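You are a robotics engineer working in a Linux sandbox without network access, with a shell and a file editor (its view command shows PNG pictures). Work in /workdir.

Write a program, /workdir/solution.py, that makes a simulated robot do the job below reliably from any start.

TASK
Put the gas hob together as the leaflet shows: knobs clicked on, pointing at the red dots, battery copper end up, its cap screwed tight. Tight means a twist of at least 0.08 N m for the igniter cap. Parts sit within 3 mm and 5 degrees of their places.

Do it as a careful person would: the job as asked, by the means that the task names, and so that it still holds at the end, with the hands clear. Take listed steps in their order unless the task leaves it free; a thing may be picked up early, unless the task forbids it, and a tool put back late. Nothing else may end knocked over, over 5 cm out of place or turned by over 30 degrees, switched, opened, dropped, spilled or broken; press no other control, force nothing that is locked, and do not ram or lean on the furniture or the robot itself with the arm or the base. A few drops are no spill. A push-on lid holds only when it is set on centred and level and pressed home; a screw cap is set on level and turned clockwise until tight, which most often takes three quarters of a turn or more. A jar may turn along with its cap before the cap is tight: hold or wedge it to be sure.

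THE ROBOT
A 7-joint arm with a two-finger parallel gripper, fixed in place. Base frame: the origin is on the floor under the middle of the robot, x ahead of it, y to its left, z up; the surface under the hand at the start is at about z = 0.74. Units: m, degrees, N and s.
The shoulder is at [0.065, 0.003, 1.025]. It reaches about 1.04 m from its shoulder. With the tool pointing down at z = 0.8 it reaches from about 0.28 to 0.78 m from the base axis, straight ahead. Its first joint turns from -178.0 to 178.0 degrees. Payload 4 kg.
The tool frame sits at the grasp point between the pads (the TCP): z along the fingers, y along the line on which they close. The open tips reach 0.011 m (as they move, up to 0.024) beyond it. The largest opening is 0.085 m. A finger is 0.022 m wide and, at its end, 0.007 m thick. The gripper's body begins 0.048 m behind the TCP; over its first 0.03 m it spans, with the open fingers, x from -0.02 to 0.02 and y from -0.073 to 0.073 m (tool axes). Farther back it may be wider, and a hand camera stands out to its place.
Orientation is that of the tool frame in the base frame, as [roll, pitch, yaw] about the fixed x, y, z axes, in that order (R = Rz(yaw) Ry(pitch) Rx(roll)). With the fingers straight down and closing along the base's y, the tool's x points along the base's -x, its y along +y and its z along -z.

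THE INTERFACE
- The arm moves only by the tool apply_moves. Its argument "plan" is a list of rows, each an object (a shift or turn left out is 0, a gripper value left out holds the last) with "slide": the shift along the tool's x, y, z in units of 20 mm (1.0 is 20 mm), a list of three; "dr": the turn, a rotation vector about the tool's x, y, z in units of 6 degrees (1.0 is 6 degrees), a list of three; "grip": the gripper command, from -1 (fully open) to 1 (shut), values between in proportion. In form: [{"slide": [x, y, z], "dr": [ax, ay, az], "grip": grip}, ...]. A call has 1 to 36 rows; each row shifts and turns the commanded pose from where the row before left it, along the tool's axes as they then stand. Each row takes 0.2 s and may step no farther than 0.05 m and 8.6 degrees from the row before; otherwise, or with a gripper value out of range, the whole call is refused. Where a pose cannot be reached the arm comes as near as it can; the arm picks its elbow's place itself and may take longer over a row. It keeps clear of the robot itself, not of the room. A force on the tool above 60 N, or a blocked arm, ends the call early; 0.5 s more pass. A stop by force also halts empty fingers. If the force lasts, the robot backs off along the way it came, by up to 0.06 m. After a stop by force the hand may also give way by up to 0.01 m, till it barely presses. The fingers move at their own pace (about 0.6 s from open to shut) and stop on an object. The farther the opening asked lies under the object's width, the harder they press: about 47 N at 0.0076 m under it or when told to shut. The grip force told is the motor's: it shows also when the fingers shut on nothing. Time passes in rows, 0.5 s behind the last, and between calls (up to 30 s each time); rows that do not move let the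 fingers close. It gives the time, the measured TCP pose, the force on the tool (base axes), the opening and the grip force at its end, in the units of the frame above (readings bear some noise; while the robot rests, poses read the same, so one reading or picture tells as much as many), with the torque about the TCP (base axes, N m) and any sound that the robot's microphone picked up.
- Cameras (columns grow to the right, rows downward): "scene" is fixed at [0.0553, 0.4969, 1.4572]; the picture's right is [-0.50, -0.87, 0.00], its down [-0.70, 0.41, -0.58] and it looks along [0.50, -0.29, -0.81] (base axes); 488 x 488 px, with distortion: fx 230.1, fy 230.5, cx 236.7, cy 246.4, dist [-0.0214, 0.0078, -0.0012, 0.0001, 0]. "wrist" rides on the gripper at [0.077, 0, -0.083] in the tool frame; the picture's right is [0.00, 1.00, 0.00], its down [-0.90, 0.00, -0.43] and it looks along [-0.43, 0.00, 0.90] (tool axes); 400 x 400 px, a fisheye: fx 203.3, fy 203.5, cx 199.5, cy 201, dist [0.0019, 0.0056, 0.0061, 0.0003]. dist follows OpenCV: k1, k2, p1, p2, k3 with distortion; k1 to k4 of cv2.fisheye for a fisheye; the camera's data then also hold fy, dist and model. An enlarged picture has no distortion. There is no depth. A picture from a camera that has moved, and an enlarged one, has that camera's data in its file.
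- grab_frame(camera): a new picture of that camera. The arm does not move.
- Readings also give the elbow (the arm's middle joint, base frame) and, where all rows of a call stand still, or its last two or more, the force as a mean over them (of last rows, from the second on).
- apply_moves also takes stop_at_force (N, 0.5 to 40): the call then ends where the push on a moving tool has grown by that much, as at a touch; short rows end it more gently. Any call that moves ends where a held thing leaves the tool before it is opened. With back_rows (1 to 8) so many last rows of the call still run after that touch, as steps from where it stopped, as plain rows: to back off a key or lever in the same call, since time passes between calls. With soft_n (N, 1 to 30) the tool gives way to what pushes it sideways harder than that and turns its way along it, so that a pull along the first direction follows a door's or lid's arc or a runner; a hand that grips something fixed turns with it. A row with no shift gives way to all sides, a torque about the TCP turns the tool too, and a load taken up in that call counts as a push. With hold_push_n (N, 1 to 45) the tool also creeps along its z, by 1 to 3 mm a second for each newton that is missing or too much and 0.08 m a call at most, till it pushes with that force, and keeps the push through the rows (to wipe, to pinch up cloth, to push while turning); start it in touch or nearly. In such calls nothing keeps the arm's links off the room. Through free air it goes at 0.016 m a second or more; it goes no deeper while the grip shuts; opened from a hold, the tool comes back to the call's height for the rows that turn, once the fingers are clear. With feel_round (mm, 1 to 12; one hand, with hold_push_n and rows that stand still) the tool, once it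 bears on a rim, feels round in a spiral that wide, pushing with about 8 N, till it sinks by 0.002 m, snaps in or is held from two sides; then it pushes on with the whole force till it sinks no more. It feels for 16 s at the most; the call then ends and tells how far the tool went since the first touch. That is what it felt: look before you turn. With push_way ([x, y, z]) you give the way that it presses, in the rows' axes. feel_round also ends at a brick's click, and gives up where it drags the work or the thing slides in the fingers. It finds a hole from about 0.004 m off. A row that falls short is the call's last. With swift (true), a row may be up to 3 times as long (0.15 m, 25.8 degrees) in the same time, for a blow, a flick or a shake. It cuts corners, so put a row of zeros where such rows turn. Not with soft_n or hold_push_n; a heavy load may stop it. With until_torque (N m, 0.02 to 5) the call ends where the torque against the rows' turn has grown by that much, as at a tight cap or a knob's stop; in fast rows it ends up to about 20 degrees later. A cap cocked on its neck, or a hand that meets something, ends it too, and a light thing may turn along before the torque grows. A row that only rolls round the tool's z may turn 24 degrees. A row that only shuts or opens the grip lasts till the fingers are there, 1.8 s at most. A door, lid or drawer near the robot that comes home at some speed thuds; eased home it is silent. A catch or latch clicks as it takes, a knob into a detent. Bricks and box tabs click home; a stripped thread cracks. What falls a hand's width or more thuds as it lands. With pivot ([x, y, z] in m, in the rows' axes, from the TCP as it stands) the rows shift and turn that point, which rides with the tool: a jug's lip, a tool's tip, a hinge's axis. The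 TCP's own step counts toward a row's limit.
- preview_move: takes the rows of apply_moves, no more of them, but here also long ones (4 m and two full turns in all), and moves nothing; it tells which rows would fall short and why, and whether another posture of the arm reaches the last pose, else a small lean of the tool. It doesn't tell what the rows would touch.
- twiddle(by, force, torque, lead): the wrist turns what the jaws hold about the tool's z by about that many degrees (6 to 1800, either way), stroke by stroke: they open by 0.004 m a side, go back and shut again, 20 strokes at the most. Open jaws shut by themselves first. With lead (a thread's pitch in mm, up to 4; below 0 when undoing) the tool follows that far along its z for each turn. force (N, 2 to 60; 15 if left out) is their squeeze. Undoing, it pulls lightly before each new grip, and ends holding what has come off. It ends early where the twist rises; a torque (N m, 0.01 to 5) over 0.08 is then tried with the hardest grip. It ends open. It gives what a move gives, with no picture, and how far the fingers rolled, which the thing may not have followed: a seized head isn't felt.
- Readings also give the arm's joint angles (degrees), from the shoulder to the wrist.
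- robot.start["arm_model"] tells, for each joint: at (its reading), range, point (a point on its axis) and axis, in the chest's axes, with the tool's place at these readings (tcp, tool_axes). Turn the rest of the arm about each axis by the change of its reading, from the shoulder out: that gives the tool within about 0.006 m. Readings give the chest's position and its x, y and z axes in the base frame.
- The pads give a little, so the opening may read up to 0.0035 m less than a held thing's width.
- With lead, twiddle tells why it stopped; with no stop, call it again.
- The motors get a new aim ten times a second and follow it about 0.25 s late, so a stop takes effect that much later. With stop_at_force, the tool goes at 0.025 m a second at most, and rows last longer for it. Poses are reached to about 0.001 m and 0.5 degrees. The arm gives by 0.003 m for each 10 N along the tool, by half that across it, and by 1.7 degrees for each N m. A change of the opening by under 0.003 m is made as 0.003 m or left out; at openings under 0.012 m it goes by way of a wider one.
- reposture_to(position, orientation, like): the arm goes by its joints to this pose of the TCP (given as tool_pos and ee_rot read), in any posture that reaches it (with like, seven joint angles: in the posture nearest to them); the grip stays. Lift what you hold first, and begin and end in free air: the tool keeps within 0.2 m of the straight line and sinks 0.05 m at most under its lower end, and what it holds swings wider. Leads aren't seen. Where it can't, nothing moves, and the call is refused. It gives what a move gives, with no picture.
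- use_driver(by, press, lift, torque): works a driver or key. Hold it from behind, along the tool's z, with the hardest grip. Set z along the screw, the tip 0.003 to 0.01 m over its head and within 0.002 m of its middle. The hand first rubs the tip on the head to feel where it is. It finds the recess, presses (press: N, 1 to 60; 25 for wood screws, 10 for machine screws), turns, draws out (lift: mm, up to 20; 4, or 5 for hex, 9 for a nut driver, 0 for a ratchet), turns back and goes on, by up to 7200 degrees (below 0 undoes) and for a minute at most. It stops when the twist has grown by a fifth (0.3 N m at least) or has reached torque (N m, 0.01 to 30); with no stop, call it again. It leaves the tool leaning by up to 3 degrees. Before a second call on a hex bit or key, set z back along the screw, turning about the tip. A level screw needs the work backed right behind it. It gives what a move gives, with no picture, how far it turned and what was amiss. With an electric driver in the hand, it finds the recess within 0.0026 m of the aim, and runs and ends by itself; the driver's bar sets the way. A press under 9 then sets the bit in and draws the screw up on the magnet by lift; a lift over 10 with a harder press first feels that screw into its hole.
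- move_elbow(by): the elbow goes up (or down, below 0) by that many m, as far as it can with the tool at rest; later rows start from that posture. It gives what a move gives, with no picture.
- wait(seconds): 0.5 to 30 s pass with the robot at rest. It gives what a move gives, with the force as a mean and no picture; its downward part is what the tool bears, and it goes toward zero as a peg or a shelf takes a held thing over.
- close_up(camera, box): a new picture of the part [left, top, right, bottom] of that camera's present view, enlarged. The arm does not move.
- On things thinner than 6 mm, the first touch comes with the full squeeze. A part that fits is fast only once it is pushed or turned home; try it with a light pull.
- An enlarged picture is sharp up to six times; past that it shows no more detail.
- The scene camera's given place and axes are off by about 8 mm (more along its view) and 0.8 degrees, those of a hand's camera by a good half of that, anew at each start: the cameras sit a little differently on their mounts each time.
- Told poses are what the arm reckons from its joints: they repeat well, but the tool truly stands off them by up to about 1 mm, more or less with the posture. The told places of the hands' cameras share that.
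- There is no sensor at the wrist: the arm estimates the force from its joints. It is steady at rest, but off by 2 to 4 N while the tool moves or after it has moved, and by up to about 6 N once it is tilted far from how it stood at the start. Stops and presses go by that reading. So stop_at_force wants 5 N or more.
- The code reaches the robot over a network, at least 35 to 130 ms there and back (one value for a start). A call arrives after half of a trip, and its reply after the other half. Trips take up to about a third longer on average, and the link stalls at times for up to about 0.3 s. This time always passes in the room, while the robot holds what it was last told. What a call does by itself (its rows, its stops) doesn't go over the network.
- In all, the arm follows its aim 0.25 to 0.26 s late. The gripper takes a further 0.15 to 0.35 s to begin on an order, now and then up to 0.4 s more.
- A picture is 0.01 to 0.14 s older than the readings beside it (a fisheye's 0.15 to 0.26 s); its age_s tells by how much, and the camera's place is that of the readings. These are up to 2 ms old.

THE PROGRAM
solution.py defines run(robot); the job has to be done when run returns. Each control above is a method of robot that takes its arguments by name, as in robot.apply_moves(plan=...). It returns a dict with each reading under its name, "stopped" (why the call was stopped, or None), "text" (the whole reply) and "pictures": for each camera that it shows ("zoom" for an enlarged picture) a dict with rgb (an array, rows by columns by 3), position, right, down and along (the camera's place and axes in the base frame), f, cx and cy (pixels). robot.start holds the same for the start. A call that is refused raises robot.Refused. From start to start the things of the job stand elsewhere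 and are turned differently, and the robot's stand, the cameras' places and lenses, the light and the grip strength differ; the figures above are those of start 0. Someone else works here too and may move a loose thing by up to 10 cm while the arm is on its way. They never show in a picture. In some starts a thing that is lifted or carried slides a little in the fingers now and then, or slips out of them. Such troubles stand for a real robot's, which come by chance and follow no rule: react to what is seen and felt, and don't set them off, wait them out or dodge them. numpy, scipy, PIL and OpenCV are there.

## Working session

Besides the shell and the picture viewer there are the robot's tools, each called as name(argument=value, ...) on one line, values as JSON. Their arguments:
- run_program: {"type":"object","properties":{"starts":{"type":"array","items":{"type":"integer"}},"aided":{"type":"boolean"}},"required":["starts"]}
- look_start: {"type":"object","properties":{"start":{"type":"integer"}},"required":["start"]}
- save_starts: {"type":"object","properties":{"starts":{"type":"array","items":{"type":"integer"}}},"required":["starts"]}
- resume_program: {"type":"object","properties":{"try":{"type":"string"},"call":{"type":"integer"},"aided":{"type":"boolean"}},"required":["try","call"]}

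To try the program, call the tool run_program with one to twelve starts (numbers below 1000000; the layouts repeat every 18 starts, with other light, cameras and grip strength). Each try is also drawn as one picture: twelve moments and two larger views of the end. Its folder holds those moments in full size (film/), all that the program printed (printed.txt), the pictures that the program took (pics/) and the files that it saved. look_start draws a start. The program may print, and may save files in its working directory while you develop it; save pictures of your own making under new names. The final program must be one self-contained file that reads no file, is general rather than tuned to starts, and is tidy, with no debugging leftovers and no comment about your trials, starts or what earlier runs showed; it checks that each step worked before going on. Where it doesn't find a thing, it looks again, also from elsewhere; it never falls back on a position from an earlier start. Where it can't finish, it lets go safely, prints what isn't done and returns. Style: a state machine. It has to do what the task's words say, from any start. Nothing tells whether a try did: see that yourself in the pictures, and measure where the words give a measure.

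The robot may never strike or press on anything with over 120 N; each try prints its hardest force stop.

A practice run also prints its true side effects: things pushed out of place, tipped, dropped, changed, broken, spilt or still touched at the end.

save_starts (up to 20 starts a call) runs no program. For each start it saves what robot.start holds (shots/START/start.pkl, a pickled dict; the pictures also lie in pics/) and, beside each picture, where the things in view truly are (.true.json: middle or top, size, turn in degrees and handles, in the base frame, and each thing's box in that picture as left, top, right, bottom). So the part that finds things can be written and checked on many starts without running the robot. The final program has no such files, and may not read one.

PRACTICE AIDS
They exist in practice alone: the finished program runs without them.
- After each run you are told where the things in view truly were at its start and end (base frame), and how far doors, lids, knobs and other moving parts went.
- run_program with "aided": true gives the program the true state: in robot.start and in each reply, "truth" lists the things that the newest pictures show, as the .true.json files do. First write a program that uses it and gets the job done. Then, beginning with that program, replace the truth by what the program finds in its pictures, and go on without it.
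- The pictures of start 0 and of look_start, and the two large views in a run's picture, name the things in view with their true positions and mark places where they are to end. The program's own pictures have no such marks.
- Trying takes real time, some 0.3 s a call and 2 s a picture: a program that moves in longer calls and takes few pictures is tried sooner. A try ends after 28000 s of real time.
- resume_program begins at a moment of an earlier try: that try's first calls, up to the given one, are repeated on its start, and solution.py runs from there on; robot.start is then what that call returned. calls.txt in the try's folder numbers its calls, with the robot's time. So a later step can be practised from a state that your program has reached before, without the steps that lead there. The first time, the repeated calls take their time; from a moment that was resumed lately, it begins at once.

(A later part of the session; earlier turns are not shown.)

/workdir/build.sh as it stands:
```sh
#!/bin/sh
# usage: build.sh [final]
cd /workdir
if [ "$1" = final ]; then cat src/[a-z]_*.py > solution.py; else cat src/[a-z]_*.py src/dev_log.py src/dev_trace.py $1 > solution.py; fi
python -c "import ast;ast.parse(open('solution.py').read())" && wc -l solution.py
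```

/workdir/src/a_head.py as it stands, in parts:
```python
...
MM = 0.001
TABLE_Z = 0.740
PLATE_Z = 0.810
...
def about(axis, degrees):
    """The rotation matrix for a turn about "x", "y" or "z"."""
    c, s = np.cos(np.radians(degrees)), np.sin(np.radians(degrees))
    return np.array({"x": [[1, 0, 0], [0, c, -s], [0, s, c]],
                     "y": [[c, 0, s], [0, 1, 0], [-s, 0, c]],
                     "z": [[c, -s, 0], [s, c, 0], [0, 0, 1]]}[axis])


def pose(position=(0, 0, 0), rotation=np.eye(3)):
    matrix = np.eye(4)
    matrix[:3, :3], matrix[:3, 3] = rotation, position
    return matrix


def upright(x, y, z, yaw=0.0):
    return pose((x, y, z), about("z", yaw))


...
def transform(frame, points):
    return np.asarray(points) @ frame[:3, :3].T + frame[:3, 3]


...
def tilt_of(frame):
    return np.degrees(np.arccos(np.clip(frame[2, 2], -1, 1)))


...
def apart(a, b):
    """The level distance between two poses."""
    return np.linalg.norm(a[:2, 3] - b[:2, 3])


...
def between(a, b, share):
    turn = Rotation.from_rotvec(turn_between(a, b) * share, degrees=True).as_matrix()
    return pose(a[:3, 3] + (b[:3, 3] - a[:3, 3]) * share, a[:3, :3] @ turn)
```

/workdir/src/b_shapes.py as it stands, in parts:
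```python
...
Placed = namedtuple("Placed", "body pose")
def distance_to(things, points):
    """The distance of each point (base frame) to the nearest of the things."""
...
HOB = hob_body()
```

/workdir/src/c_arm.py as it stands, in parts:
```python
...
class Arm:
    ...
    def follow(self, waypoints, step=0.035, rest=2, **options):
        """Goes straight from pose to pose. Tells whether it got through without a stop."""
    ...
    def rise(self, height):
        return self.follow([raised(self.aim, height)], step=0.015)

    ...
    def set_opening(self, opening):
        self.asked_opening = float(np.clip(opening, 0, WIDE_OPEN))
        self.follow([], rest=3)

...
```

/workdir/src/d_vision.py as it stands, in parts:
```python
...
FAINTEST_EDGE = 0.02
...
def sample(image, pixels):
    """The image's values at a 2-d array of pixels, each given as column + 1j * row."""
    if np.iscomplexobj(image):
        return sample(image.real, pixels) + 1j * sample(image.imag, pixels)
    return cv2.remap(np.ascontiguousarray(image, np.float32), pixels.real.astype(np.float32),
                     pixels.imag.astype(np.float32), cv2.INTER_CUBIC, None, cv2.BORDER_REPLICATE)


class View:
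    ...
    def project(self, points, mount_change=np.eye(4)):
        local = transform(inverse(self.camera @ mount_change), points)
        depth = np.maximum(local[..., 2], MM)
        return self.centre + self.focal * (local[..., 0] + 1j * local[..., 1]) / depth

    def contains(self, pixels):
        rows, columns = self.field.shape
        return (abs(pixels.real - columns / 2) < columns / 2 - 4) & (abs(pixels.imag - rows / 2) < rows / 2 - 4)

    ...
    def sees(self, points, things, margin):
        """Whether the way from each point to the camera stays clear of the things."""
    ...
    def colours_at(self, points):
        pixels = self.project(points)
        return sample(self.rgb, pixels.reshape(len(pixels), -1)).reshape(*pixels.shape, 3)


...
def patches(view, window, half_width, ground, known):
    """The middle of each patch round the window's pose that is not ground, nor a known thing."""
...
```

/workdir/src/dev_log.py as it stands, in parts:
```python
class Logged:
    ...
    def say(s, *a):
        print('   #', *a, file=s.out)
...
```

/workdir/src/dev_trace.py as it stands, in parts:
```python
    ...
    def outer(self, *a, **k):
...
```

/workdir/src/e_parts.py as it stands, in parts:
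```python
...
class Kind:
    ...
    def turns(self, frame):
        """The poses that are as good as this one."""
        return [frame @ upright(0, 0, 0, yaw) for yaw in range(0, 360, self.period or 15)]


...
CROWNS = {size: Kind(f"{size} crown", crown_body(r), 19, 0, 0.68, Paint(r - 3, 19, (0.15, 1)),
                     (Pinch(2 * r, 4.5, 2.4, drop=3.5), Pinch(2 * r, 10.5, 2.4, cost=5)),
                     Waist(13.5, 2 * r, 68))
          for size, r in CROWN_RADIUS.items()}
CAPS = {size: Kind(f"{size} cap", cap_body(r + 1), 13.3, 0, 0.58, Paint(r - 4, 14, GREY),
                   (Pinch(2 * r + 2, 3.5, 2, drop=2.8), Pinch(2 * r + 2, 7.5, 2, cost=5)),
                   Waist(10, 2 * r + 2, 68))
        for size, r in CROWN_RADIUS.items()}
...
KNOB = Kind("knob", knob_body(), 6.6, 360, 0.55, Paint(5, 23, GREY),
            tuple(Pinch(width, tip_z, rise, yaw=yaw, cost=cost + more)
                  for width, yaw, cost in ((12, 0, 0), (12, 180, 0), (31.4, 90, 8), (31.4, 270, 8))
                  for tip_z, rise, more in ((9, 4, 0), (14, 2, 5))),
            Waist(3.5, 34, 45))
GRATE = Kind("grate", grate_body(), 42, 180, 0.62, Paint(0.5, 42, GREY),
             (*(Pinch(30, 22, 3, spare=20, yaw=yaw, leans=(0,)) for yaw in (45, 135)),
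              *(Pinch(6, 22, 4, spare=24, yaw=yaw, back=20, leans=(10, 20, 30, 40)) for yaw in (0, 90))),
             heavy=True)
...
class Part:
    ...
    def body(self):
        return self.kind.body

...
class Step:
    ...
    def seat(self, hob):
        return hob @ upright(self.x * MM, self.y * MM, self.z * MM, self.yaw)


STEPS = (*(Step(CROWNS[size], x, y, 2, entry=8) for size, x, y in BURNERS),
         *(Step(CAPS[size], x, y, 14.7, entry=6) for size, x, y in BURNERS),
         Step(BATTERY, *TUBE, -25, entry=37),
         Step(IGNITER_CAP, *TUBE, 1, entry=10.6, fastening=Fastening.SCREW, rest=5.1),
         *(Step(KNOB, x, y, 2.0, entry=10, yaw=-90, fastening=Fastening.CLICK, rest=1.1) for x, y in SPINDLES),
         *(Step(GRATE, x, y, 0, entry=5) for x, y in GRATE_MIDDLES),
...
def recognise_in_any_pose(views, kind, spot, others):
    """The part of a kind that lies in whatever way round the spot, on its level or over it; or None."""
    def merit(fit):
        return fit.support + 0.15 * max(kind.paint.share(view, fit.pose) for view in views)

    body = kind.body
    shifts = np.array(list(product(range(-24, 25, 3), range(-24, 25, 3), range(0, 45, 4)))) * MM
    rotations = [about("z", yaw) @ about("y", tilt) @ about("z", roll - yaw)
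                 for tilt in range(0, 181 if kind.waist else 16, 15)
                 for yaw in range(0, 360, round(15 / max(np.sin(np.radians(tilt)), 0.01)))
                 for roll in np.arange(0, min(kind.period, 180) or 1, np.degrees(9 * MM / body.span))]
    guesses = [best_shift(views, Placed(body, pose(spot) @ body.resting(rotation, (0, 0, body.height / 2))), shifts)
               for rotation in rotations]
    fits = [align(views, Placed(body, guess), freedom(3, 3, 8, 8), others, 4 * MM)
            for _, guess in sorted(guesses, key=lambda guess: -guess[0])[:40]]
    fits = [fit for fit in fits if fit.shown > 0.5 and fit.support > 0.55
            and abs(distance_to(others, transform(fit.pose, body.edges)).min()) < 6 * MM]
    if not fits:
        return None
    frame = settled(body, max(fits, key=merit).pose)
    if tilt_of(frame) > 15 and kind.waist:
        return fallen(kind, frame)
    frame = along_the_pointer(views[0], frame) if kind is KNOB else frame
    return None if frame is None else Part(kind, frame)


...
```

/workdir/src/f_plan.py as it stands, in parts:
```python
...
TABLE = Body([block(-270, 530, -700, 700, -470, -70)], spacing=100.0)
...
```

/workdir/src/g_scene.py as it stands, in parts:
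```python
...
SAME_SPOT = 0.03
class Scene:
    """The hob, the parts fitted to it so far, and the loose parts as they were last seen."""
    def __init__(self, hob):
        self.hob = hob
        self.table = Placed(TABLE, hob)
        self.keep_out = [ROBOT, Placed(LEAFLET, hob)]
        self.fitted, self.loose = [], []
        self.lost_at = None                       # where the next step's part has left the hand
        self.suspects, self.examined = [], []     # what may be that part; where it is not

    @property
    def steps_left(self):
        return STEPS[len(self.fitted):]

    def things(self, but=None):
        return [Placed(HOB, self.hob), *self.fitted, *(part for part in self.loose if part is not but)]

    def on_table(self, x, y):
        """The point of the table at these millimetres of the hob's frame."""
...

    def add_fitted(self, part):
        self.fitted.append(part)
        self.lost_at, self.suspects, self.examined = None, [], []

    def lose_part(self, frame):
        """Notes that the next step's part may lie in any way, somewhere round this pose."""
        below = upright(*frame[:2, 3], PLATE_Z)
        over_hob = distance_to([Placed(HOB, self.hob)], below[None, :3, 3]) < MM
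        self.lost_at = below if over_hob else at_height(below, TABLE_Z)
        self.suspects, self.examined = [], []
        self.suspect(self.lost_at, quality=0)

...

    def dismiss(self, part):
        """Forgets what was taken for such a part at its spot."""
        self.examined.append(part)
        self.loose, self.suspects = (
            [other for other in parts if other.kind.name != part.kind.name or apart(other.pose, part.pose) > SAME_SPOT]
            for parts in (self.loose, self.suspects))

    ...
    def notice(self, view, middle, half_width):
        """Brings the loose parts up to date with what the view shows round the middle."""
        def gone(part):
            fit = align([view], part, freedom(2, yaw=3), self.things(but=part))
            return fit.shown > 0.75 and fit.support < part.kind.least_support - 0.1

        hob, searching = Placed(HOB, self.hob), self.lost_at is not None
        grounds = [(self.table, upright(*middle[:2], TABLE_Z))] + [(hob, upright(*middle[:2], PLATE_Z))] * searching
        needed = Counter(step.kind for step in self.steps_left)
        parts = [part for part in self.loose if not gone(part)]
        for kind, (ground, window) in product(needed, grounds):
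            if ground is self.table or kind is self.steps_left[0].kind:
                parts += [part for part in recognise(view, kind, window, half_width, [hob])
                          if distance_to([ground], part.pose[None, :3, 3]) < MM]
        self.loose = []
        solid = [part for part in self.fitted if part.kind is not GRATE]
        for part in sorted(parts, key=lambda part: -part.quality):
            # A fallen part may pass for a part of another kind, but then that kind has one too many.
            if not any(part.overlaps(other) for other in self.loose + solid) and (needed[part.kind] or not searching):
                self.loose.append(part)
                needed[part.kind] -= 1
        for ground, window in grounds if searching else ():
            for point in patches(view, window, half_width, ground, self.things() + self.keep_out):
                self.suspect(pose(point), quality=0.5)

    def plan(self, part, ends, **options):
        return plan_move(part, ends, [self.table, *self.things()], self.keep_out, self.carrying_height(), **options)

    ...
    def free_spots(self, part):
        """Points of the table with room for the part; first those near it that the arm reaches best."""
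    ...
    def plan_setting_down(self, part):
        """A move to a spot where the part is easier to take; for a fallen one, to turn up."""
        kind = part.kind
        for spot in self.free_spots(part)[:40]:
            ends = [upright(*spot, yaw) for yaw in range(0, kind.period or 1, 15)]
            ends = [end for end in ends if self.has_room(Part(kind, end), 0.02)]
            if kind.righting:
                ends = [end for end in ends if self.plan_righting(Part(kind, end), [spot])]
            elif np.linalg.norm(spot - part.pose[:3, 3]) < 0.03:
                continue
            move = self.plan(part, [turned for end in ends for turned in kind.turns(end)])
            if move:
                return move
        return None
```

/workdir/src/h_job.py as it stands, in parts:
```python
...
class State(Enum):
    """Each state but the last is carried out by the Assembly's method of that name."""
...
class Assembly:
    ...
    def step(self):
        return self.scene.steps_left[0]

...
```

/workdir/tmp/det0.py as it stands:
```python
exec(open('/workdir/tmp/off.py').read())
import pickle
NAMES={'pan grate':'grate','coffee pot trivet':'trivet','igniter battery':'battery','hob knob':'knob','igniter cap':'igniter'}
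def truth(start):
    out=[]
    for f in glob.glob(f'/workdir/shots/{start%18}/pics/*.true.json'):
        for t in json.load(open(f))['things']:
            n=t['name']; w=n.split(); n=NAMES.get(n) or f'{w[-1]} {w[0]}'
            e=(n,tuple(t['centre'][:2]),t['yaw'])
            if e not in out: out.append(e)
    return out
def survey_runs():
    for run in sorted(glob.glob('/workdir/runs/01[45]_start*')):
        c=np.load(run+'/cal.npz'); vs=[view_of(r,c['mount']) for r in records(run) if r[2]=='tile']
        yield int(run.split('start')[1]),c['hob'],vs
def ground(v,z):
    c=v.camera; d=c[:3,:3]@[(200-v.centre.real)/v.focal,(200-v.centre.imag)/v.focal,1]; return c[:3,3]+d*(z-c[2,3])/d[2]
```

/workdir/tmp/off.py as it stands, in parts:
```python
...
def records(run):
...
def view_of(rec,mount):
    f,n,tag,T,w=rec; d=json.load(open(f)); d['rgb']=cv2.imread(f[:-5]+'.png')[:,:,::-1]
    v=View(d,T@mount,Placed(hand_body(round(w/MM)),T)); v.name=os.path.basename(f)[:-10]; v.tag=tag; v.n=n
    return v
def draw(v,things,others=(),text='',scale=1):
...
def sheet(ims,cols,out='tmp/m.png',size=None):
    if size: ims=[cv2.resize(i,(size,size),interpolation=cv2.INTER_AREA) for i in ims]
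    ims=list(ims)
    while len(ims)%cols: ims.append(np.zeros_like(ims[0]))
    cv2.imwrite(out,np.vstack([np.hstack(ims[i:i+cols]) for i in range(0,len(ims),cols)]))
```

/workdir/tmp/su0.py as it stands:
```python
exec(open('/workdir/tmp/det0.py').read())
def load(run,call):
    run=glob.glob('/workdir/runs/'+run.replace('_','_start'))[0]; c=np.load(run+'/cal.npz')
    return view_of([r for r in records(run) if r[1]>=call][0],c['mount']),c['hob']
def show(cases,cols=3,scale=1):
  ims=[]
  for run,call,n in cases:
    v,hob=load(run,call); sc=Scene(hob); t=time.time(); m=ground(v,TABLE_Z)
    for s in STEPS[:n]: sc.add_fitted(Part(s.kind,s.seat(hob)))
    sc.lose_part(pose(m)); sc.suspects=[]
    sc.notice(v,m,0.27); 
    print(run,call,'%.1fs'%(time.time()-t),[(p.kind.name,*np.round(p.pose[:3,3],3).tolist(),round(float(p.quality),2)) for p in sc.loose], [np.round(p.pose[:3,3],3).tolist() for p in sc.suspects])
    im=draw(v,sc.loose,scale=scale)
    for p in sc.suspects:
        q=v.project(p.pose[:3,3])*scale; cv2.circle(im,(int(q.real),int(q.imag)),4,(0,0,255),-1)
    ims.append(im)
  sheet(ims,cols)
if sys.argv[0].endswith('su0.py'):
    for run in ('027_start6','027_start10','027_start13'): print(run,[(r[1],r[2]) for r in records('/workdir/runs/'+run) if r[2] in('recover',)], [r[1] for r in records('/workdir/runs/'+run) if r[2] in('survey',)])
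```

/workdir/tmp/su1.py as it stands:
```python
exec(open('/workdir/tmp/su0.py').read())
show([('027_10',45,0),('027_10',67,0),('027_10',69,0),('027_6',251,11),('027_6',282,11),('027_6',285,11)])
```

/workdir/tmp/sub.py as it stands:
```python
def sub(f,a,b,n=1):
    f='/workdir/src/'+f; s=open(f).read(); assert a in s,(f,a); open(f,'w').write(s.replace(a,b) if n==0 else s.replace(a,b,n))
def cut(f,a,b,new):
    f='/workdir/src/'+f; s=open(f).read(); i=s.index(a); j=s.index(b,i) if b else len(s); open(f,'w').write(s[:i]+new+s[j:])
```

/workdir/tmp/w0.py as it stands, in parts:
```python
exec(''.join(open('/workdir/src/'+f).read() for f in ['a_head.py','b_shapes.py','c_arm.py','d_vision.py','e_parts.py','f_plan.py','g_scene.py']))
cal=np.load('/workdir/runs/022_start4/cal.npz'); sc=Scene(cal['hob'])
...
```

```bash
cd /workdir; cat > tmp/ex0.py <<'EOF'
exec(open('/workdir/tmp/det0.py').read())
def examines(run):
    run=glob.glob('/workdir/runs/'+run.replace('_','_start'))[0]; c=np.load(run+'/cal.npz')
    rs=[r for r in records(run) if r[2]=='examine']
    return [([view_of(a,c['mount']),view_of(b,c['mount'])],c['hob']) for a,b in zip(rs[::2],rs[1::2])]
if sys.argv[0].endswith('ex0.py'):
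    ex=examines('031_16'); print(len(ex))
    sheet([draw(v[0],[],text=str(v[0].n)) for v,_ in ex],5,size=260)
EOF
python tmp/ex0.py; grep "survey -> " runs/031_start16/log.txt | tail -2 | sed 's/.*SUS//'
```

```text
15
', [[0.428, -0.205, 0.81], [0.419, 0.42, 0.74], [0.338, -0.092, 0.74], [0.623, -0.343, 0.74], [0.616, -0.296, 0.74], [0.742, -0.064, 0.74], [0.729, 0.14, 0.74], [0.336, 0.036, 0.74], [0.503, 0.377, 0.74], [0.867, 0.297, 0.74], [0.612, 0.363, 0.74], [0.733, 0.335, 0.74], [0.808, 0.317, 0.74]])
', [[0.428, 0.421, 0.74], [0.431, -0.262, 0.74], [0.537, -0.436, 0.74], [0.56, -0.37, 0.74], [0.629, -0.351, 0.74], [0.75, -0.222, 0.74], [0.33, 0.09, 0.74], [0.468, 0.312, 0.74], [0.565, 0.304, 0.74]])
```

View /workdir/tmp/m.png

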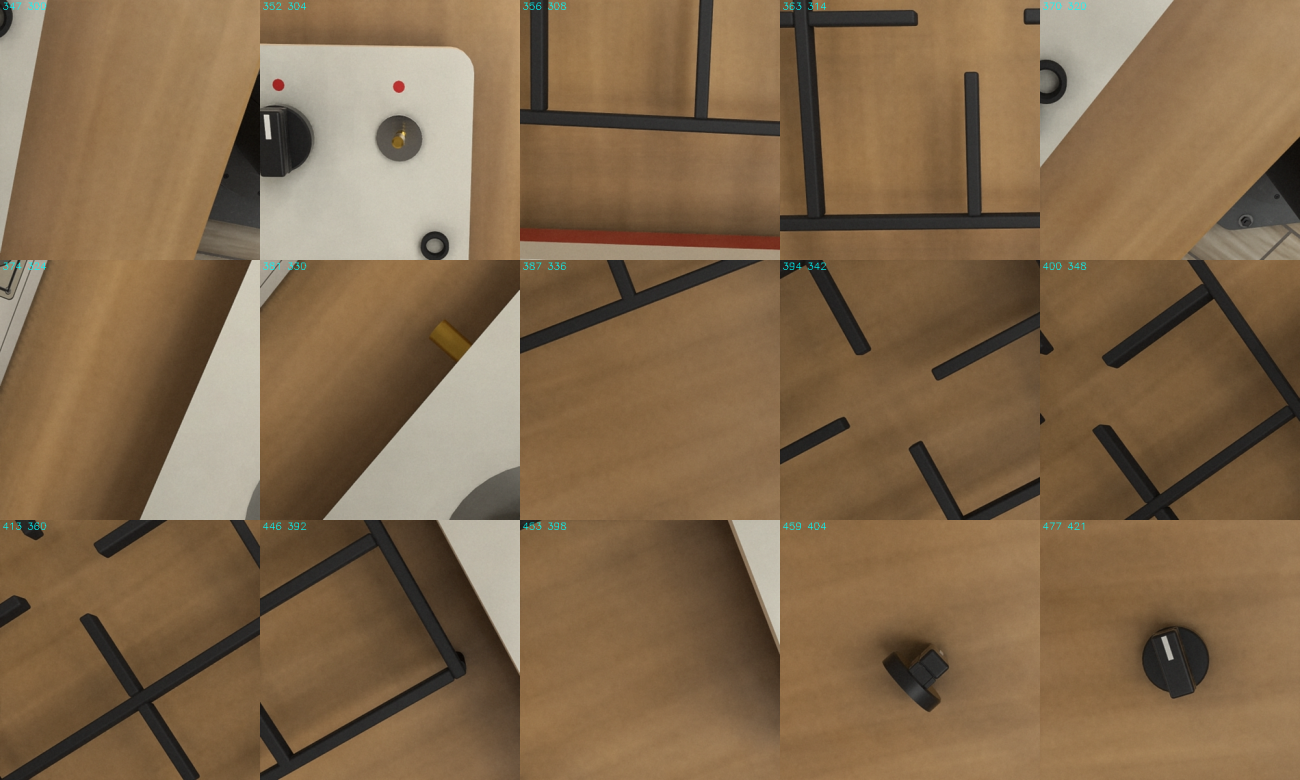

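```bash
cd /workdir; cat > tmp/ex1.py <<'EOF'
exec(open('/workdir/tmp/ex0.py').read())
def spot_of(views):
    A=np.zeros((3,3)); b=np.zeros(3)
    for v in views:
        h,w=v.field.shape; q=(complex(w/2,h/2)-v.centre)/v.focal; d=v.camera[:3,:3]@np.array([q.real,q.imag,1]); d/=np.linalg.norm(d)
        P=np.eye(3)-np.outer(d,d); A+=P; b+=P@v.camera[:3,3]
    p=np.linalg.solve(A,b); p[2]=TABLE_Z if p[2]<0.79 else PLATE_Z; return p
_al=align; LOGF=[]
def align(*a,**k):
    f=_al(*a,**k); LOGF.append(f); return f
def trial(views,hob,kind,extra=()):
    LOGF.clear(); t=time.time(); s=spot_of(views); others=[Placed(TABLE,hob),Placed(HOB,hob),*extra]
    p=recognise_in_any_pose(views,kind,s,others)
    fs=sorted([f for f in LOGF if f.shown>0.5 and abs(distance_to(others,transform(f.pose,kind.body.edges)).min())<6*MM],key=lambda f:-f.support)[:4]
    print(views[0].n,kind.name,np.round(s,3),'%.0fs'%(time.time()-t),p and (round(p.kind.righting),),[(round(f.support,2),round(f.shown,2),round(tilt_of(f.pose))) for f in fs],flush=True)
    return p
if sys.argv[0].endswith('ex1.py'):
    if sys.argv[1]=='a':
        for run,kind in (('028_10',CROWNS['large']),('031_10',CAPS['medium']),('029_6',KNOB),('031_14',KNOB)):
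            for v,hob in examines(run): trial(v,hob,kind)
    else:
        ex=examines('031_16')
        for i in (13,14,2,3,6,9,10,11): trial(*ex[i],KNOB)
EOF
export OMP_NUM_THREADS=1; python tmp/ex1.py a > tmp/a.txt 2>&1 & python tmp/ex1.py b > tmp/b.txt 2>&1; wait; cat tmp/a.txt tmp/b.txt
```

```text
29 large crown [0.371 0.229 0.74 ] 8s (50,) [(np.float64(0.89), 1.0, 57), (np.float64(0.88), 1.0, 57), (np.float64(0.53), 1.0, 122), (np.float64(0.44), 0.95, 50)]
50 large crown [0.411 0.282 0.74 ] 7s (0,) [(np.float64(0.88), 1.0, 0), (np.float64(0.87), 1.0, 0), (np.float64(0.86), 1.0, 0), (np.float64(0.86), 1.0, 0)]
60 large crown [0.486 0.257 0.74 ] 8s (0,) [(np.float64(0.83), 1.0, 1), (np.float64(0.82), 1.0, 0), (np.float64(0.82), 1.0, 1), (np.float64(0.82), 1.0, 1)]
140 medium cap [ 0.419 -0.348  0.74 ] 9s (0,) [(np.float64(0.71), 1.0, 4), (np.float64(0.71), 1.0, 5), (np.float64(0.71), 1.0, 6), (np.float64(0.7), 1.0, 5)]
29 knob [0.432 0.564 0.74 ] 40s (50,) [(np.float64(0.83), 1.0, 90), (np.float64(0.82), 1.0, 90), (np.float64(0.72), 1.0, 91), (np.float64(0.7), 1.0, 91)]
261 knob [0.434 0.415 0.74 ] 40s (0,) [(np.float64(0.8), 1.0, 0), (np.float64(0.75), 1.0, 0), (np.float64(0.64), 1.0, 4), (np.float64(0.61), 1.0, 4)]
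404 knob [0.429 0.423 0.74 ] 49s (50,) [(np.float64(0.75), 1.0, 94), (np.float64(0.72), 1.0, 94), (np.float64(0.68), 1.0, 95), (np.float64(0.63), 1.0, 94)]
421 knob [0.359 0.419 0.74 ] 44s (0,) [(np.float64(0.75), 1.0, 1), (np.float64(0.71), 1.0, 6), (np.float64(0.7), 1.0, 1), (np.float64(0.69), 1.0, 1)]
308 knob [ 0.619 -0.297  0.74 ] 44s None [(np.float64(0.48), 1.0, 81), (np.float64(0.47), 1.0, 91), (np.float64(0.43), 1.0, 102), (np.float64(0.42), 1.0, 102)]
314 knob [ 0.627 -0.345  0.74 ] 38s (50,) [(np.float64(0.65), 1.0, 87), (np.float64(0.47), 1.0, 94), (np.float64(0.45), 1.0, 85), (np.float64(0.45), 1.0, 94)]
330 knob [0.736 0.143 0.74 ] 36s None [(np.float64(0.47), 0.89, 83), (np.float64(0.45), 0.81, 79), (np.float64(0.37), 0.9, 83), (np.float64(0.37), 0.89, 84)]
348 knob [0.75  0.344 0.74 ] 31s None [(np.float64(0.29), 1.0, 61), (np.float64(0.29), 1.0, 61), (np.float64(0.26), 1.0, 100)]
360 knob [0.728 0.377 0.74 ] 31s None [(np.float64(0.24), 1.0, 64)]
392 knob [0.568 0.306 0.74 ] 38s None [(np.float64(0.39), 1.0, 104), (np.float64(0.36), 1.0, 106), (np.float64(0.36), 1.0, 106), (np.float64(0.36), 1.0, 106)]
```

```bash
cd /workdir
cat tmp/det0.py; sed -n '/^def patches/,/^class Eye/p' src/d_vision.py
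```

```text
exec(open('/workdir/tmp/off.py').read())
import pickle
NAMES={'pan grate':'grate','coffee pot trivet':'trivet','igniter battery':'battery','hob knob':'knob','igniter cap':'igniter'}
def truth(start):
    out=[]
    for f in glob.glob(f'/workdir/shots/{start%18}/pics/*.true.json'):
        for t in json.load(open(f))['things']:
            n=t['name']; w=n.split(); n=NAMES.get(n) or f'{w[-1]} {w[0]}'
            e=(n,tuple(t['centre'][:2]),t['yaw'])
            if e not in out: out.append(e)
    return out
def survey_runs():
    for run in sorted(glob.glob('/workdir/runs/01[45]_start*')):
        c=np.load(run+'/cal.npz'); vs=[view_of(r,c['mount']) for r in records(run) if r[2]=='tile']
        yield int(run.split('start')[1]),c['hob'],vs
def ground(v,z):
    c=v.camera; d=c[:3,:3]@[(200-v.centre.real)/v.focal,(200-v.centre.imag)/v.focal,1]; return c[:3,3]+d*(z-c[2,3])/d[2]
def patches(view, window, half_width, ground, known):
    """The middle of each patch round the window's pose that is not ground, nor a known thing."""
    pitch = 2 * MM
    steps = np.arange(-half_width, half_width, pitch)
    grid = window[:3, 3] + np.stack([*np.meshgrid(steps, steps), np.zeros((len(steps),) * 2)], axis=-1)
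    on_ground = view.contains(view.project(grid)) & (distance_to([ground], grid) < MM)
    if not on_ground.any():
        return []
    colours = view.colours_at(grid) + 10
    brightness = colours.sum(axis=-1)
    tints = colours / brightness[..., None]
    odd = on_ground & ((np.linalg.norm(tints - np.median(tints[on_ground], axis=0), axis=-1) > 0.06)
                       | (brightness < 0.35 * np.median(brightness[on_ground])))
    odd[odd] = view.sees(grid[odd] + (0, 0, 2 * MM), [view.hand, *known], 2 * MM)
    odd = ndimage.binary_opening(ndimage.binary_fill_holes(ndimage.binary_closing(odd)), np.ones((4, 4)))
    labels, count = ndimage.label(odd)
    return [grid[labels == label + 1].mean(axis=0) for label in range(count)]


class Eye:
```

```bash
cd /workdir; cat > tmp/pa0.py <<'EOF'
exec(open('/workdir/tmp/det0.py').read())
def feats(view, window, half_width, ground, known):
    pitch = 2 * MM
    steps = np.arange(-half_width, half_width, pitch)
    grid = window[:3, 3] + np.stack([*np.meshgrid(steps, steps), np.zeros((len(steps),) * 2)], axis=-1)
    on_ground = view.contains(view.project(grid)) & (distance_to([ground], grid) < MM)
    if not on_ground.any(): return []
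    colours = view.colours_at(grid) + 10
    brightness = colours.sum(axis=-1)
    tints = colours / brightness[..., None]
    free=on_ground.copy(); 
    td=np.linalg.norm(tints - np.median(tints[on_ground], axis=0), axis=-1); br=brightness/np.median(brightness[on_ground])
    odd = on_ground & ((td > 0.06) | (br < 0.35))
    odd[odd] = view.sees(grid[odd] + (0, 0, 2 * MM), [view.hand, *known], 2 * MM)
    odd = ndimage.binary_opening(ndimage.binary_fill_holes(ndimage.binary_closing(odd)), np.ones((4, 4)))
    labels, count = ndimage.label(odd)
    edge=ndimage.maximum_filter(np.sqrt(abs(sample(view.field,view.project(grid)))),3)
    out=[]
    for l in range(count):
        m=labels==l+1; rim=m&~ndimage.binary_erosion(m)
        out.append((grid[m].mean(axis=0),m.sum()*4,np.median(td[m]),np.median(br[m]),np.percentile(edge[rim],25),np.median(edge[rim])))
    return out
rows=[]
for run in sorted(glob.glob('/workdir/runs/031_start*'))+sorted(glob.glob('/workdir/runs/027_start*'))+sorted(glob.glob('/workdir/runs/018_start*')):
    s=int(run.split('start')[1]); c=np.load(run+'/cal.npz'); hob=c['hob']; sc=Scene(hob); T=truth(s)
    known=[Placed(HOB,hob),*sc.keep_out]+[Part(GRATE,upright(*p,TABLE_Z,y+90)) for n,p,y in T if n=='grate']
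    for r in [r for r in records(run) if r[2]=='survey'][:10]:
        v=view_of(r,c['mount']); m=ground(v,TABLE_Z)
        for f in feats(v,upright(*m),0.28,sc.table,known):
            d,n=min((np.linalg.norm(f[0][:2]-p),n) for n,p,y in T if n!='grate')
            rows.append((s,r[1],n if d<0.045 else '-',*f))
pickle.dump(rows,open('tmp/pa0.pkl','wb'))
for name in sorted({r[2].split()[0] for r in rows}):
    a=np.array([r[4:] for r in rows if r[2].split()[0]==name]); print(name,len(a))
    for q in (2,10,50,90,98): print('   ',q,np.round(np.percentile(a,q,axis=0),3).tolist())
EOF
time python tmp/pa0.py
```

```text
- 87
    2 [64.0, 0.022, 0.3, 0.009, 0.011]
    10 [105.6, 0.061, 0.346, 0.011, 0.014]
    50 [756.0, 0.097, 0.717, 0.1, 0.177]
    90 [21016.0, 0.122, 0.965, 0.18, 0.226]
    98 [48767.52, 0.126, 1.842, 0.195, 0.263]
battery 42
    2 [93.52, 0.074, 0.524, 0.141, 0.184]
    10 [180.4, 0.096, 0.604, 0.164, 0.198]
    50 [262.0, 0.122, 0.704, 0.206, 0.24]
    90 [299.6, 0.15, 0.938, 0.237, 0.288]
    98 [331.52, 0.156, 1.195, 0.257, 0.302]
cap 146
    2 [144.0, 0.062, 0.304, 0.008, 0.107]
    10 [526.0, 0.086, 0.336, 0.015, 0.132]
    50 [2222.0, 0.118, 0.433, 0.152, 0.178]
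    90 [3080.0, 0.133, 0.732, 0.19, 0.222]
    98 [3148.4, 0.14, 0.943, 0.207, 0.241]
crown 159
    2 [254.56, 0.062, 0.406, 0.098, 0.122]
    10 [823.2, 0.068, 0.503, 0.122, 0.138]
    50 [2176.0, 0.083, 0.668, 0.145, 0.162]
    90 [3048.8, 0.104, 1.049, 0.188, 0.226]
    98 [3484.0, 0.115, 1.285, 0.226, 0.3]
knob 180
    2 [175.6, 0.096, 0.256, 0.104, 0.156]
    10 [657.6, 0.106, 0.292, 0.149, 0.177]
    50 [876.0, 0.12, 0.357, 0.186, 0.211]
    90 [964.4, 0.128, 0.471, 0.208, 0.233]
    98 [1041.68, 0.135, 0.544, 0.218, 0.259]
trivet 48
    2 [90.32, 0.083, 0.819, 0.15, 0.162]
    10 [377.6, 0.088, 0.899, 0.165, 0.185]
    50 [8336.0, 0.102, 1.15, 0.221, 0.251]
    90 [8524.0, 0.145, 2.074, 0.328, 0.343]
    98 [8900.08, 0.153, 2.295, 0.357, 0.385]
real	2m27.001s
user	1m50.386s
sys	0m36.114s
```

```bash
cd /workdir; python - <<'EOF'
import pickle,numpy as np
rows=pickle.load(open('tmp/pa0.pkl','rb'))
for r in rows:
    if r[2]=='-' and not (550<r[4]<1100 and r[7]>0.1): print(r[0],r[1],np.round(r[3][:2],2),r[4],*np.round(r[5:],3))
print([ (r[0],r[1],r[2],r[4],*np.round(r[7:],3).tolist()) for r in rows if r[2]!='-' and r[7]<0.06])
EOF
```

```text
10 13 [0.29 0.1 ] 48716 0.101 0.949 0.1 0.177
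10 33 [ 0.53 -0.61] 236 0.02 0.3 0.083 0.158
13 13 [0.3  0.09] 312 0.063 0.953 0.013 0.022
13 13 [0.31 0.09] 116 0.061 0.929 0.013 0.014
13 21 [0.85 0.3 ] 12120 0.112 1.771 0.087 0.22
13 24 [ 0.32 -0.22] 112 0.063 0.856 0.017 0.023
13 24 [ 0.31 -0.15] 2568 0.062 0.92 0.012 0.019
13 24 [ 0.31 -0.1 ] 92 0.062 0.918 0.018 0.02
14 21 [0.58 0.31] 200 0.064 1.37 0.026 0.03
14 21 [0.65 0.32] 2548 0.066 1.209 0.031 0.09
14 23 [ 0.34 -0.09] 51840 0.096 0.916 0.09 0.183
14 32 [ 0.93 -0.24] 6004 0.123 2.252 0.007 0.163
15 24 [ 0.29 -0.1 ] 44876 0.095 0.943 0.094 0.161
16 30 [ 0.43 -0.56] 92 0.136 2.008 0.258 0.273
16 32 [ 0.54 -0.55] 228 0.014 0.272 0.051 0.172
17 12 [ 0.22 -0.09] 34360 0.095 0.915 0.094 0.145
17 34 [ 0.78 -0.47] 3040 0.109 1.313 0.067 0.151
10 13 [0.29 0.1 ] 47808 0.098 0.954 0.1 0.151
10 32 [ 0.53 -0.61] 264 0.022 0.3 0.155 0.195
11 24 [ 0.23 -0.04] 35892 0.096 0.713 0.124 0.173
12 24 [ 0.34 -0.28] 320 0.061 0.92 0.011 0.011
12 24 [ 0.3  -0.15] 428 0.062 0.918 0.011 0.013
12 24 [ 0.3  -0.11] 96 0.061 0.905 0.012 0.017
12 24 [ 0.23 -0.11] 80 0.063 0.742 0.162 0.447
12 24 [ 0.3 -0.1] 212 0.063 0.9 0.013 0.017
13 13 [ 0.3  -0.11] 96 0.062 0.967 0.013 0.013
13 13 [ 0.3  -0.09] 128 0.062 0.973 0.011 0.018
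13 13 [0.3  0.03] 64 0.06 0.964 0.011 0.012
13 13 [0.3  0.05] 204 0.062 0.952 0.011 0.013
13 13 [0.3  0.09] 780 0.063 0.95 0.012 0.016
13 21 [0.85 0.3 ] 12048 0.112 1.778 0.084 0.22
13 24 [ 0.35 -0.36] 156 0.06 0.911 0.009 0.012
13 24 [ 0.26 -0.29] 284 0.061 0.893 0.015 0.017
13 24 [ 0.26 -0.26] 64 0.06 0.907 0.008 0.009
13 24 [ 0.31 -0.15] 3652 0.063 0.925 0.012 0.02
6 30 [ 0.72 -0.62] 1136 0.1 0.348 0.192 0.231
6 32 [ 0.71 -0.62] 1188 0.092 0.37 0.181 0.258
8 24 [ 0.29 -0.09] 46300 0.092 0.918 0.083 0.156
0 24 [ 0.29 -0.1 ] 48900 0.103 0.931 0.073 0.177
12 24 [ 0.36 -0.31] 8888 0.063 0.906 0.011 0.015
12 24 [ 0.26 -0.34] 160 0.063 0.93 0.013 0.015
12 24 [ 0.32 -0.25] 80 0.061 0.91 0.009 0.011
12 24 [ 0.32 -0.24] 64 0.06 0.894 0.014 0.016
12 24 [ 0.3  -0.23] 128 0.062 0.954 0.015 0.016
12 24 [ 0.32 -0.22] 132 0.062 0.884 0.015 0.022
12 24 [ 0.26 -0.2 ] 144 0.062 0.949 0.013 0.018
12 24 [ 0.32 -0.2 ] 192 0.061 0.882 0.017 0.02
12 24 [ 0.3  -0.13] 4240 0.062 0.93 0.012 0.013
12 24 [ 0.23 -0.1 ] 840 0.061 0.964 0.017 0.155
3 24 [ 0.24 -0.06] 38320 0.103 0.717 0.05 0.168
6 32 [ 0.71 -0.62] 1100 0.099 0.346 0.191 0.24
6 34 [ 0.71 -0.62] 1216 0.094 0.373 0.195 0.259
[(10, 25, 'cap medium', np.int64(980), 0.00800000037997961, 0.14499999582767487), (10, 29, 'cap medium', np.int64(548), 0.014999999664723873, 0.13099999725818634), (13, 29, 'cap medium', np.int64(1460), 0.009999999776482582, 0.13699999451637268), (13, 33, 'cap medium', np.int64(1392), 0.019999999552965164, 0.16699999570846558), (14, 28, 'cap medium', np.int64(560), 0.02500000037252903, 0.1080000028014183), (14, 28, 'cap medium', np.int64(624), 0.02800000086426735, 0.12600000202655792), (14, 32, 'cap large', np.int64(700), 0.014999999664723873, 0.12999999523162842), (16, 28, 'cap medium', np.int64(828), 0.01600000075995922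, 0.12800000607967377), (16, 32, 'cap large', np.int64(428), 0.010999999940395355, 0.16099999845027924), (17, 25, 'cap small', np.int64(944), 0.012000000104308128, 0.14399999380111694), (17, 25, 'cap medium', np.int64(316), 0.03099999949336052, 0.09399999678134918), (17, 32, 'cap large', np.int64(500), 0.014999999664723873, 0.1340000033378601), (17, 34, 'cap large', np.int64(724), 0.006000000052154064, 0.10999999940395355), (10, 24, 'cap medium', np.int64(972), 0.00800000037997961, 0.1420000046491623), (10, 28, 'cap medium', np.int64(464), 0.014999999664723873, 0.13899999856948853), (11, 34, 'cap large', np.int64(1900), 0.00800000037997961, 0.14000000059604645), (12, 24, 'cap medium', np.int64(4916), 0.012000000104308128, 0.014999999664723873), (12, 24, 'cap medium', np.int64(2056), 0.014999999664723873, 0.13500000536441803), (13, 29, 'cap medium', np.int64(1336), 0.009999999776482582, 0.14900000393390656), (13, 33, 'cap medium', np.int64(1364), 0.01600000075995922, 0.1459999978542328), (8, 33, 'cap large', np.int64(1024), 0.010999999940395355, 0.1420000046491623), (0, 33, 'cap large', np.int64(468), 0.014000000432133675, 0.19300000369548798), (12, 24, 'cap small', np.int64(208), 0.012000000104308128, 0.013000000268220901), (2, 24, 'cap small', np.int64(45324), 0.013000000268220901, 0.12200000137090683), (2, 28, 'cap medium', np.int64(504), 0.01899999938905239, 0.13199999928474426), (3, 30, 'cap medium', np.int64(932), 0.017000000923871994, 0.12099999934434891), (6, 34, 'cap large', np.int64(144), 0.04800000041723251, 0.27000001072883606), (9, 23, 'cap medium', np.int64(1404), 0.023000000044703484, 0.12300000339746475), (9, 28, 'cap medium', np.int64(1300), 0.01600000075995922, 0.14100000262260437), (9, 32, 'cap large', np.int64(220), 0.01600000075995922, 0.1599999964237213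)]
```

```bash
cd /workdir; cat > tmp/ed.py <<'EOF'
exec(open('/workdir/tmp/sub.py').read())
cut('d_vision.py','def patches(','class Eye','''def patches(view, window, half_width, ground, known):
    """The middle of each sharp-edged patch round the window's pose that is neither ground nor a known thing."""
    def in_the_open(cells):
        cells = cells.copy()
        cells[cells] = view.sees(grid[cells] + (0, 0, 2 * MM), [view.hand, *known], 2 * MM)
        return cells

    steps = np.arange(-half_width, half_width, 2 * MM)
    grid = window[:3, 3] + np.stack([*np.meshgrid(steps, steps), np.zeros((len(steps),) * 2)], axis=-1)
    pixels = view.project(grid)
    on_ground = view.contains(pixels) & (distance_to([ground], grid) < MM)
    bare = in_the_open(on_ground & (np.indices(on_ground.shape) % 5 == 0).all(axis=0))
    if not bare.any():
        return []
    colours = sample(view.rgb, pixels) + 10
    brightness = colours.sum(axis=-1)
    tints = colours / brightness[..., None]
    odd = in_the_open(on_ground & ((np.linalg.norm(tints - np.median(tints[bare], axis=0), axis=-1) > 0.06)
                                   | (brightness < 0.35 * np.median(brightness[bare]))))
    odd = ndimage.binary_opening(ndimage.binary_fill_holes(ndimage.binary_closing(odd)), np.ones((4, 4)))
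    rims = odd & ~ndimage.binary_erosion(odd)
    sharpness = ndimage.maximum_filter(np.sqrt(abs(sample(view.field, pixels))), 3)
    labels, count = ndimage.label(odd)
    return [grid[cells].mean(axis=0) for cells in (labels == label + 1 for label in range(count))
            if cells.sum() > 30 and np.median(sharpness[cells & rims]) > 4 * FAINTEST_EDGE]


''')
cut('g_scene.py','    def add_fitted(','    def lose_part','''    def add_fitted(self, part):
        """Notes a finished step. The search goes on while a part of its kind is still missing."""
        self.fitted.append(part)
        needed, known = (sum(entry.kind is part.kind for entry in entries) for entries in (self.steps_left, self.loose))
        if known >= needed:
            self.lost_at, self.suspects, self.examined = None, [], []

''')
cut('g_scene.py','        self.suspects, self.examined = [], []\n        self.suspect(self.lost_at','    def dismiss','''        self.suspects, self.examined = [], []
        self.suspect(self.lost_at, quality=0.4)

    def suspect(self, frame, quality):
        kind = self.steps_left[0].kind
        listed = self.examined + [part for part in self.suspects if part.quality >= quality]
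        if not kind.heavy and all(apart(frame, part.pose) > SAME_SPOT for part in listed):
            self.suspects.append(Part(kind, frame, quality))

''')
sub('g_scene.py','self.suspect(pose(point), quality=0.5)','self.suspect(pose(point), quality=0.8)')
sub('g_scene.py','''        kind = part.kind
        for spot in self.free_spots(part)[:40]:''','''        kind = part.kind
        can_be_taken = self.plan(part, kind.turns(part.pose))
        for spot in self.free_spots(part)[:40] if can_be_taken else ():''')
sub('e_parts.py','if fit.shown > 0.5 and fit.support > 0.55\n','if fit.support * fit.shown > 0.58\n')
EOF
python tmp/ed.py; ./build.sh; cat > tmp/su2.py <<'EOF'
exec(open('/workdir/tmp/su0.py').read())
run='/workdir/runs/031_start16'; c=np.load(run+'/cal.npz'); hob=c['hob']; sc=Scene(hob)
for s in STEPS[:13]: sc.add_fitted(Part(s.kind,s.seat(hob)))
rs=[r for r in records(run) if r[2]=='survey'][10:]
print(len(rs))
for part,search in ((rs[:10],0),(rs[10:22],1),(rs[22:],1)):
    if search: sc.lose_part(upright(0,0,0)); sc.suspects=[]
    for r in part:
        v=view_of(r,c['mount']); sc.notice(v,ground(v,TABLE_Z),0.28)
    print([(p.kind.name,*np.round(p.pose[:3,3],3).tolist()) for p in sc.loose+sc.suspects])
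EOF
python tmp/su2.py; python tmp/su1.py
```

```text
1568 solution.pybash:  7590 Killed                     python tmp/su2.py
bash:  7594 Killed                     python tmp/su1.py
```

```bash
cd /workdir; free -m; ps aux --sort=-rss | head -5 | cut -c1-150; cat > tmp/ed.py <<'EOF'
exec(open('/workdir/tmp/sub.py').read())
sub('d_vision.py','''        cells = cells.copy()
        cells[cells] = view.sees(grid[cells] + (0, 0, 2 * MM), [view.hand, *known], 2 * MM)
        return cells
''','''        cells = cells.copy()
        for points, row in zip(grid + (0, 0, 2 * MM), cells):
            if row.any():
                row[row] = view.sees(points[row], [view.hand, *known], 2 * MM)
        return cells
''')
sub('d_vision.py','''    on_ground = view.contains(pixels) & (distance_to([ground], grid) < MM)
''','''    on_ground = view.contains(pixels) & (distance_to([ground], grid) < MM)
    on_ground &= distance_to(known, grid) > -MM
''')
EOF
python tmp/ed.py; ./build.sh; /usr/bin/time -v python tmp/su1.py 2>&1 | egrep "^027|Maximum res|Elapsed|Error"
```

```text
               total        used        free      shared  buff/cache   available
Mem:            3984         225        3860          13          44        3758
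Swap:              0           0           0
USER       PID %CPU %MEM    VSZ   RSS TTY      STAT START   TIME COMMAND
root         1  0.2  0.3  65704 13556 ?        S<Ll Dec29   1:56 /process_api --firecracker-init --addr 0.0.0.0:2024 --max-ws-buffer-size 32768 --bloc
agent     7615  0.0  0.1   7112  4220 ?        R    07:22   0:00 ps aux --sort=-rss
agent      435  0.0  0.0   6024  3496 ?        Ss   Dec29   0:00 bash /dev/fd/3
1571 solution.py
```

```bash
cd /workdir; cat > tmp/ed.py <<'EOF'
exec(open('/workdir/tmp/sub.py').read())
sub('d_vision.py','''    on_ground &= distance_to(known, grid) > -MM
''','')
EOF
python tmp/ed.py; ./build.sh; echo "import resource; print(resource.getrusage(0).ru_maxrss/1000,'MB')" >> tmp/su1.py; python tmp/su1.py; time python tmp/su2.py
```

```text
1570 solution.py
027_10 45 5.5s [('knob', 0.393, 0.371, 0.74, 0.83), ('small crown', 0.3, 0.179, 0.74, 0.76)] [[0.367, 0.225, 0.74], [0.528, 0.229, 0.74], [0.535, 0.328, 0.74], [0.468, 0.4, 0.74]]
027_10 67 3.0s [('grate', 0.626, -0.442, 0.74, 0.82)] []
027_10 69 5.3s [] [[0.545, -0.369, 0.74], [0.685, 0.063, 0.74]]
027_6 251 1.0s [] [[0.416, 0.557, 0.74]]
027_6 282 2.1s [('grate', 0.643, -0.419, 0.74, 0.98)] []
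027_6 285 3.1s [] []
233.376 MB
34
[('grate', 0.69, 0.371, 0.74), ('grate', 0.665, -0.397, 0.74), ('trivet', 0.398, -0.524, 0.74)]
[('grate', 0.69, 0.371, 0.74), ('grate', 0.665, -0.397, 0.74), ('trivet', 0.398, -0.523, 0.74), ('knob', 0.419, 0.42, 0.74), ('knob', 0.735, 0.115, 0.74)]
[('grate', 0.665, -0.398, 0.74), ('grate', 0.69, 0.371, 0.74), ('trivet', 0.398, -0.523, 0.74), ('knob', 0.428, 0.422, 0.74)]
real	1m13.191s
user	1m12.881s
sys	0m0.660s
```

```bash
cd /workdir; cat > tmp/drops.py <<'EOF'


# dev test: let each part fall once, from a tilted hand, early on its way
DROPS = set(range(14)) | {16}
SHARE = 0.45
_carry = Assembly.carry
def carry(self):
    n = len(self.scene.fitted)
    if n in DROPS and self.fitting:
        DROPS.remove(n)
        rng = np.random.default_rng(int(abs(self.scene.hob[0, 3]) * 1e6) + n)
        way = self.move.way; k = int(rng.uniform(-0.3, SHARE) * len(way))
        if k <= 0:
            self.arm.follow([between(self.arm.aim, way[0], rng.uniform(0.5, 1))], 0.02)
        else:
            self.arm.follow(way[:1], 0.02); self.arm.follow(way[1:k + 1]); self.arm.rise(0.012)
        level = self.arm.aim
        self.arm.follow([level @ pose(rotation=about('y', rng.uniform(-30, 30)) @ about('x', rng.uniform(-15, 15)))])
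        self.arm.set_opening((self.move.pinch.width + self.move.pinch.spare) * MM)
        self.arm.follow([level]); _LOG.say('DROPPED', self.step.kind.name, np.round(level[:3, 3], 3).tolist())
        return State.RECOVER
    return _carry(self)
Assembly.carry = carry
EOF
./build.sh tmp/drops.py
```

```text
1593 solution.py
```

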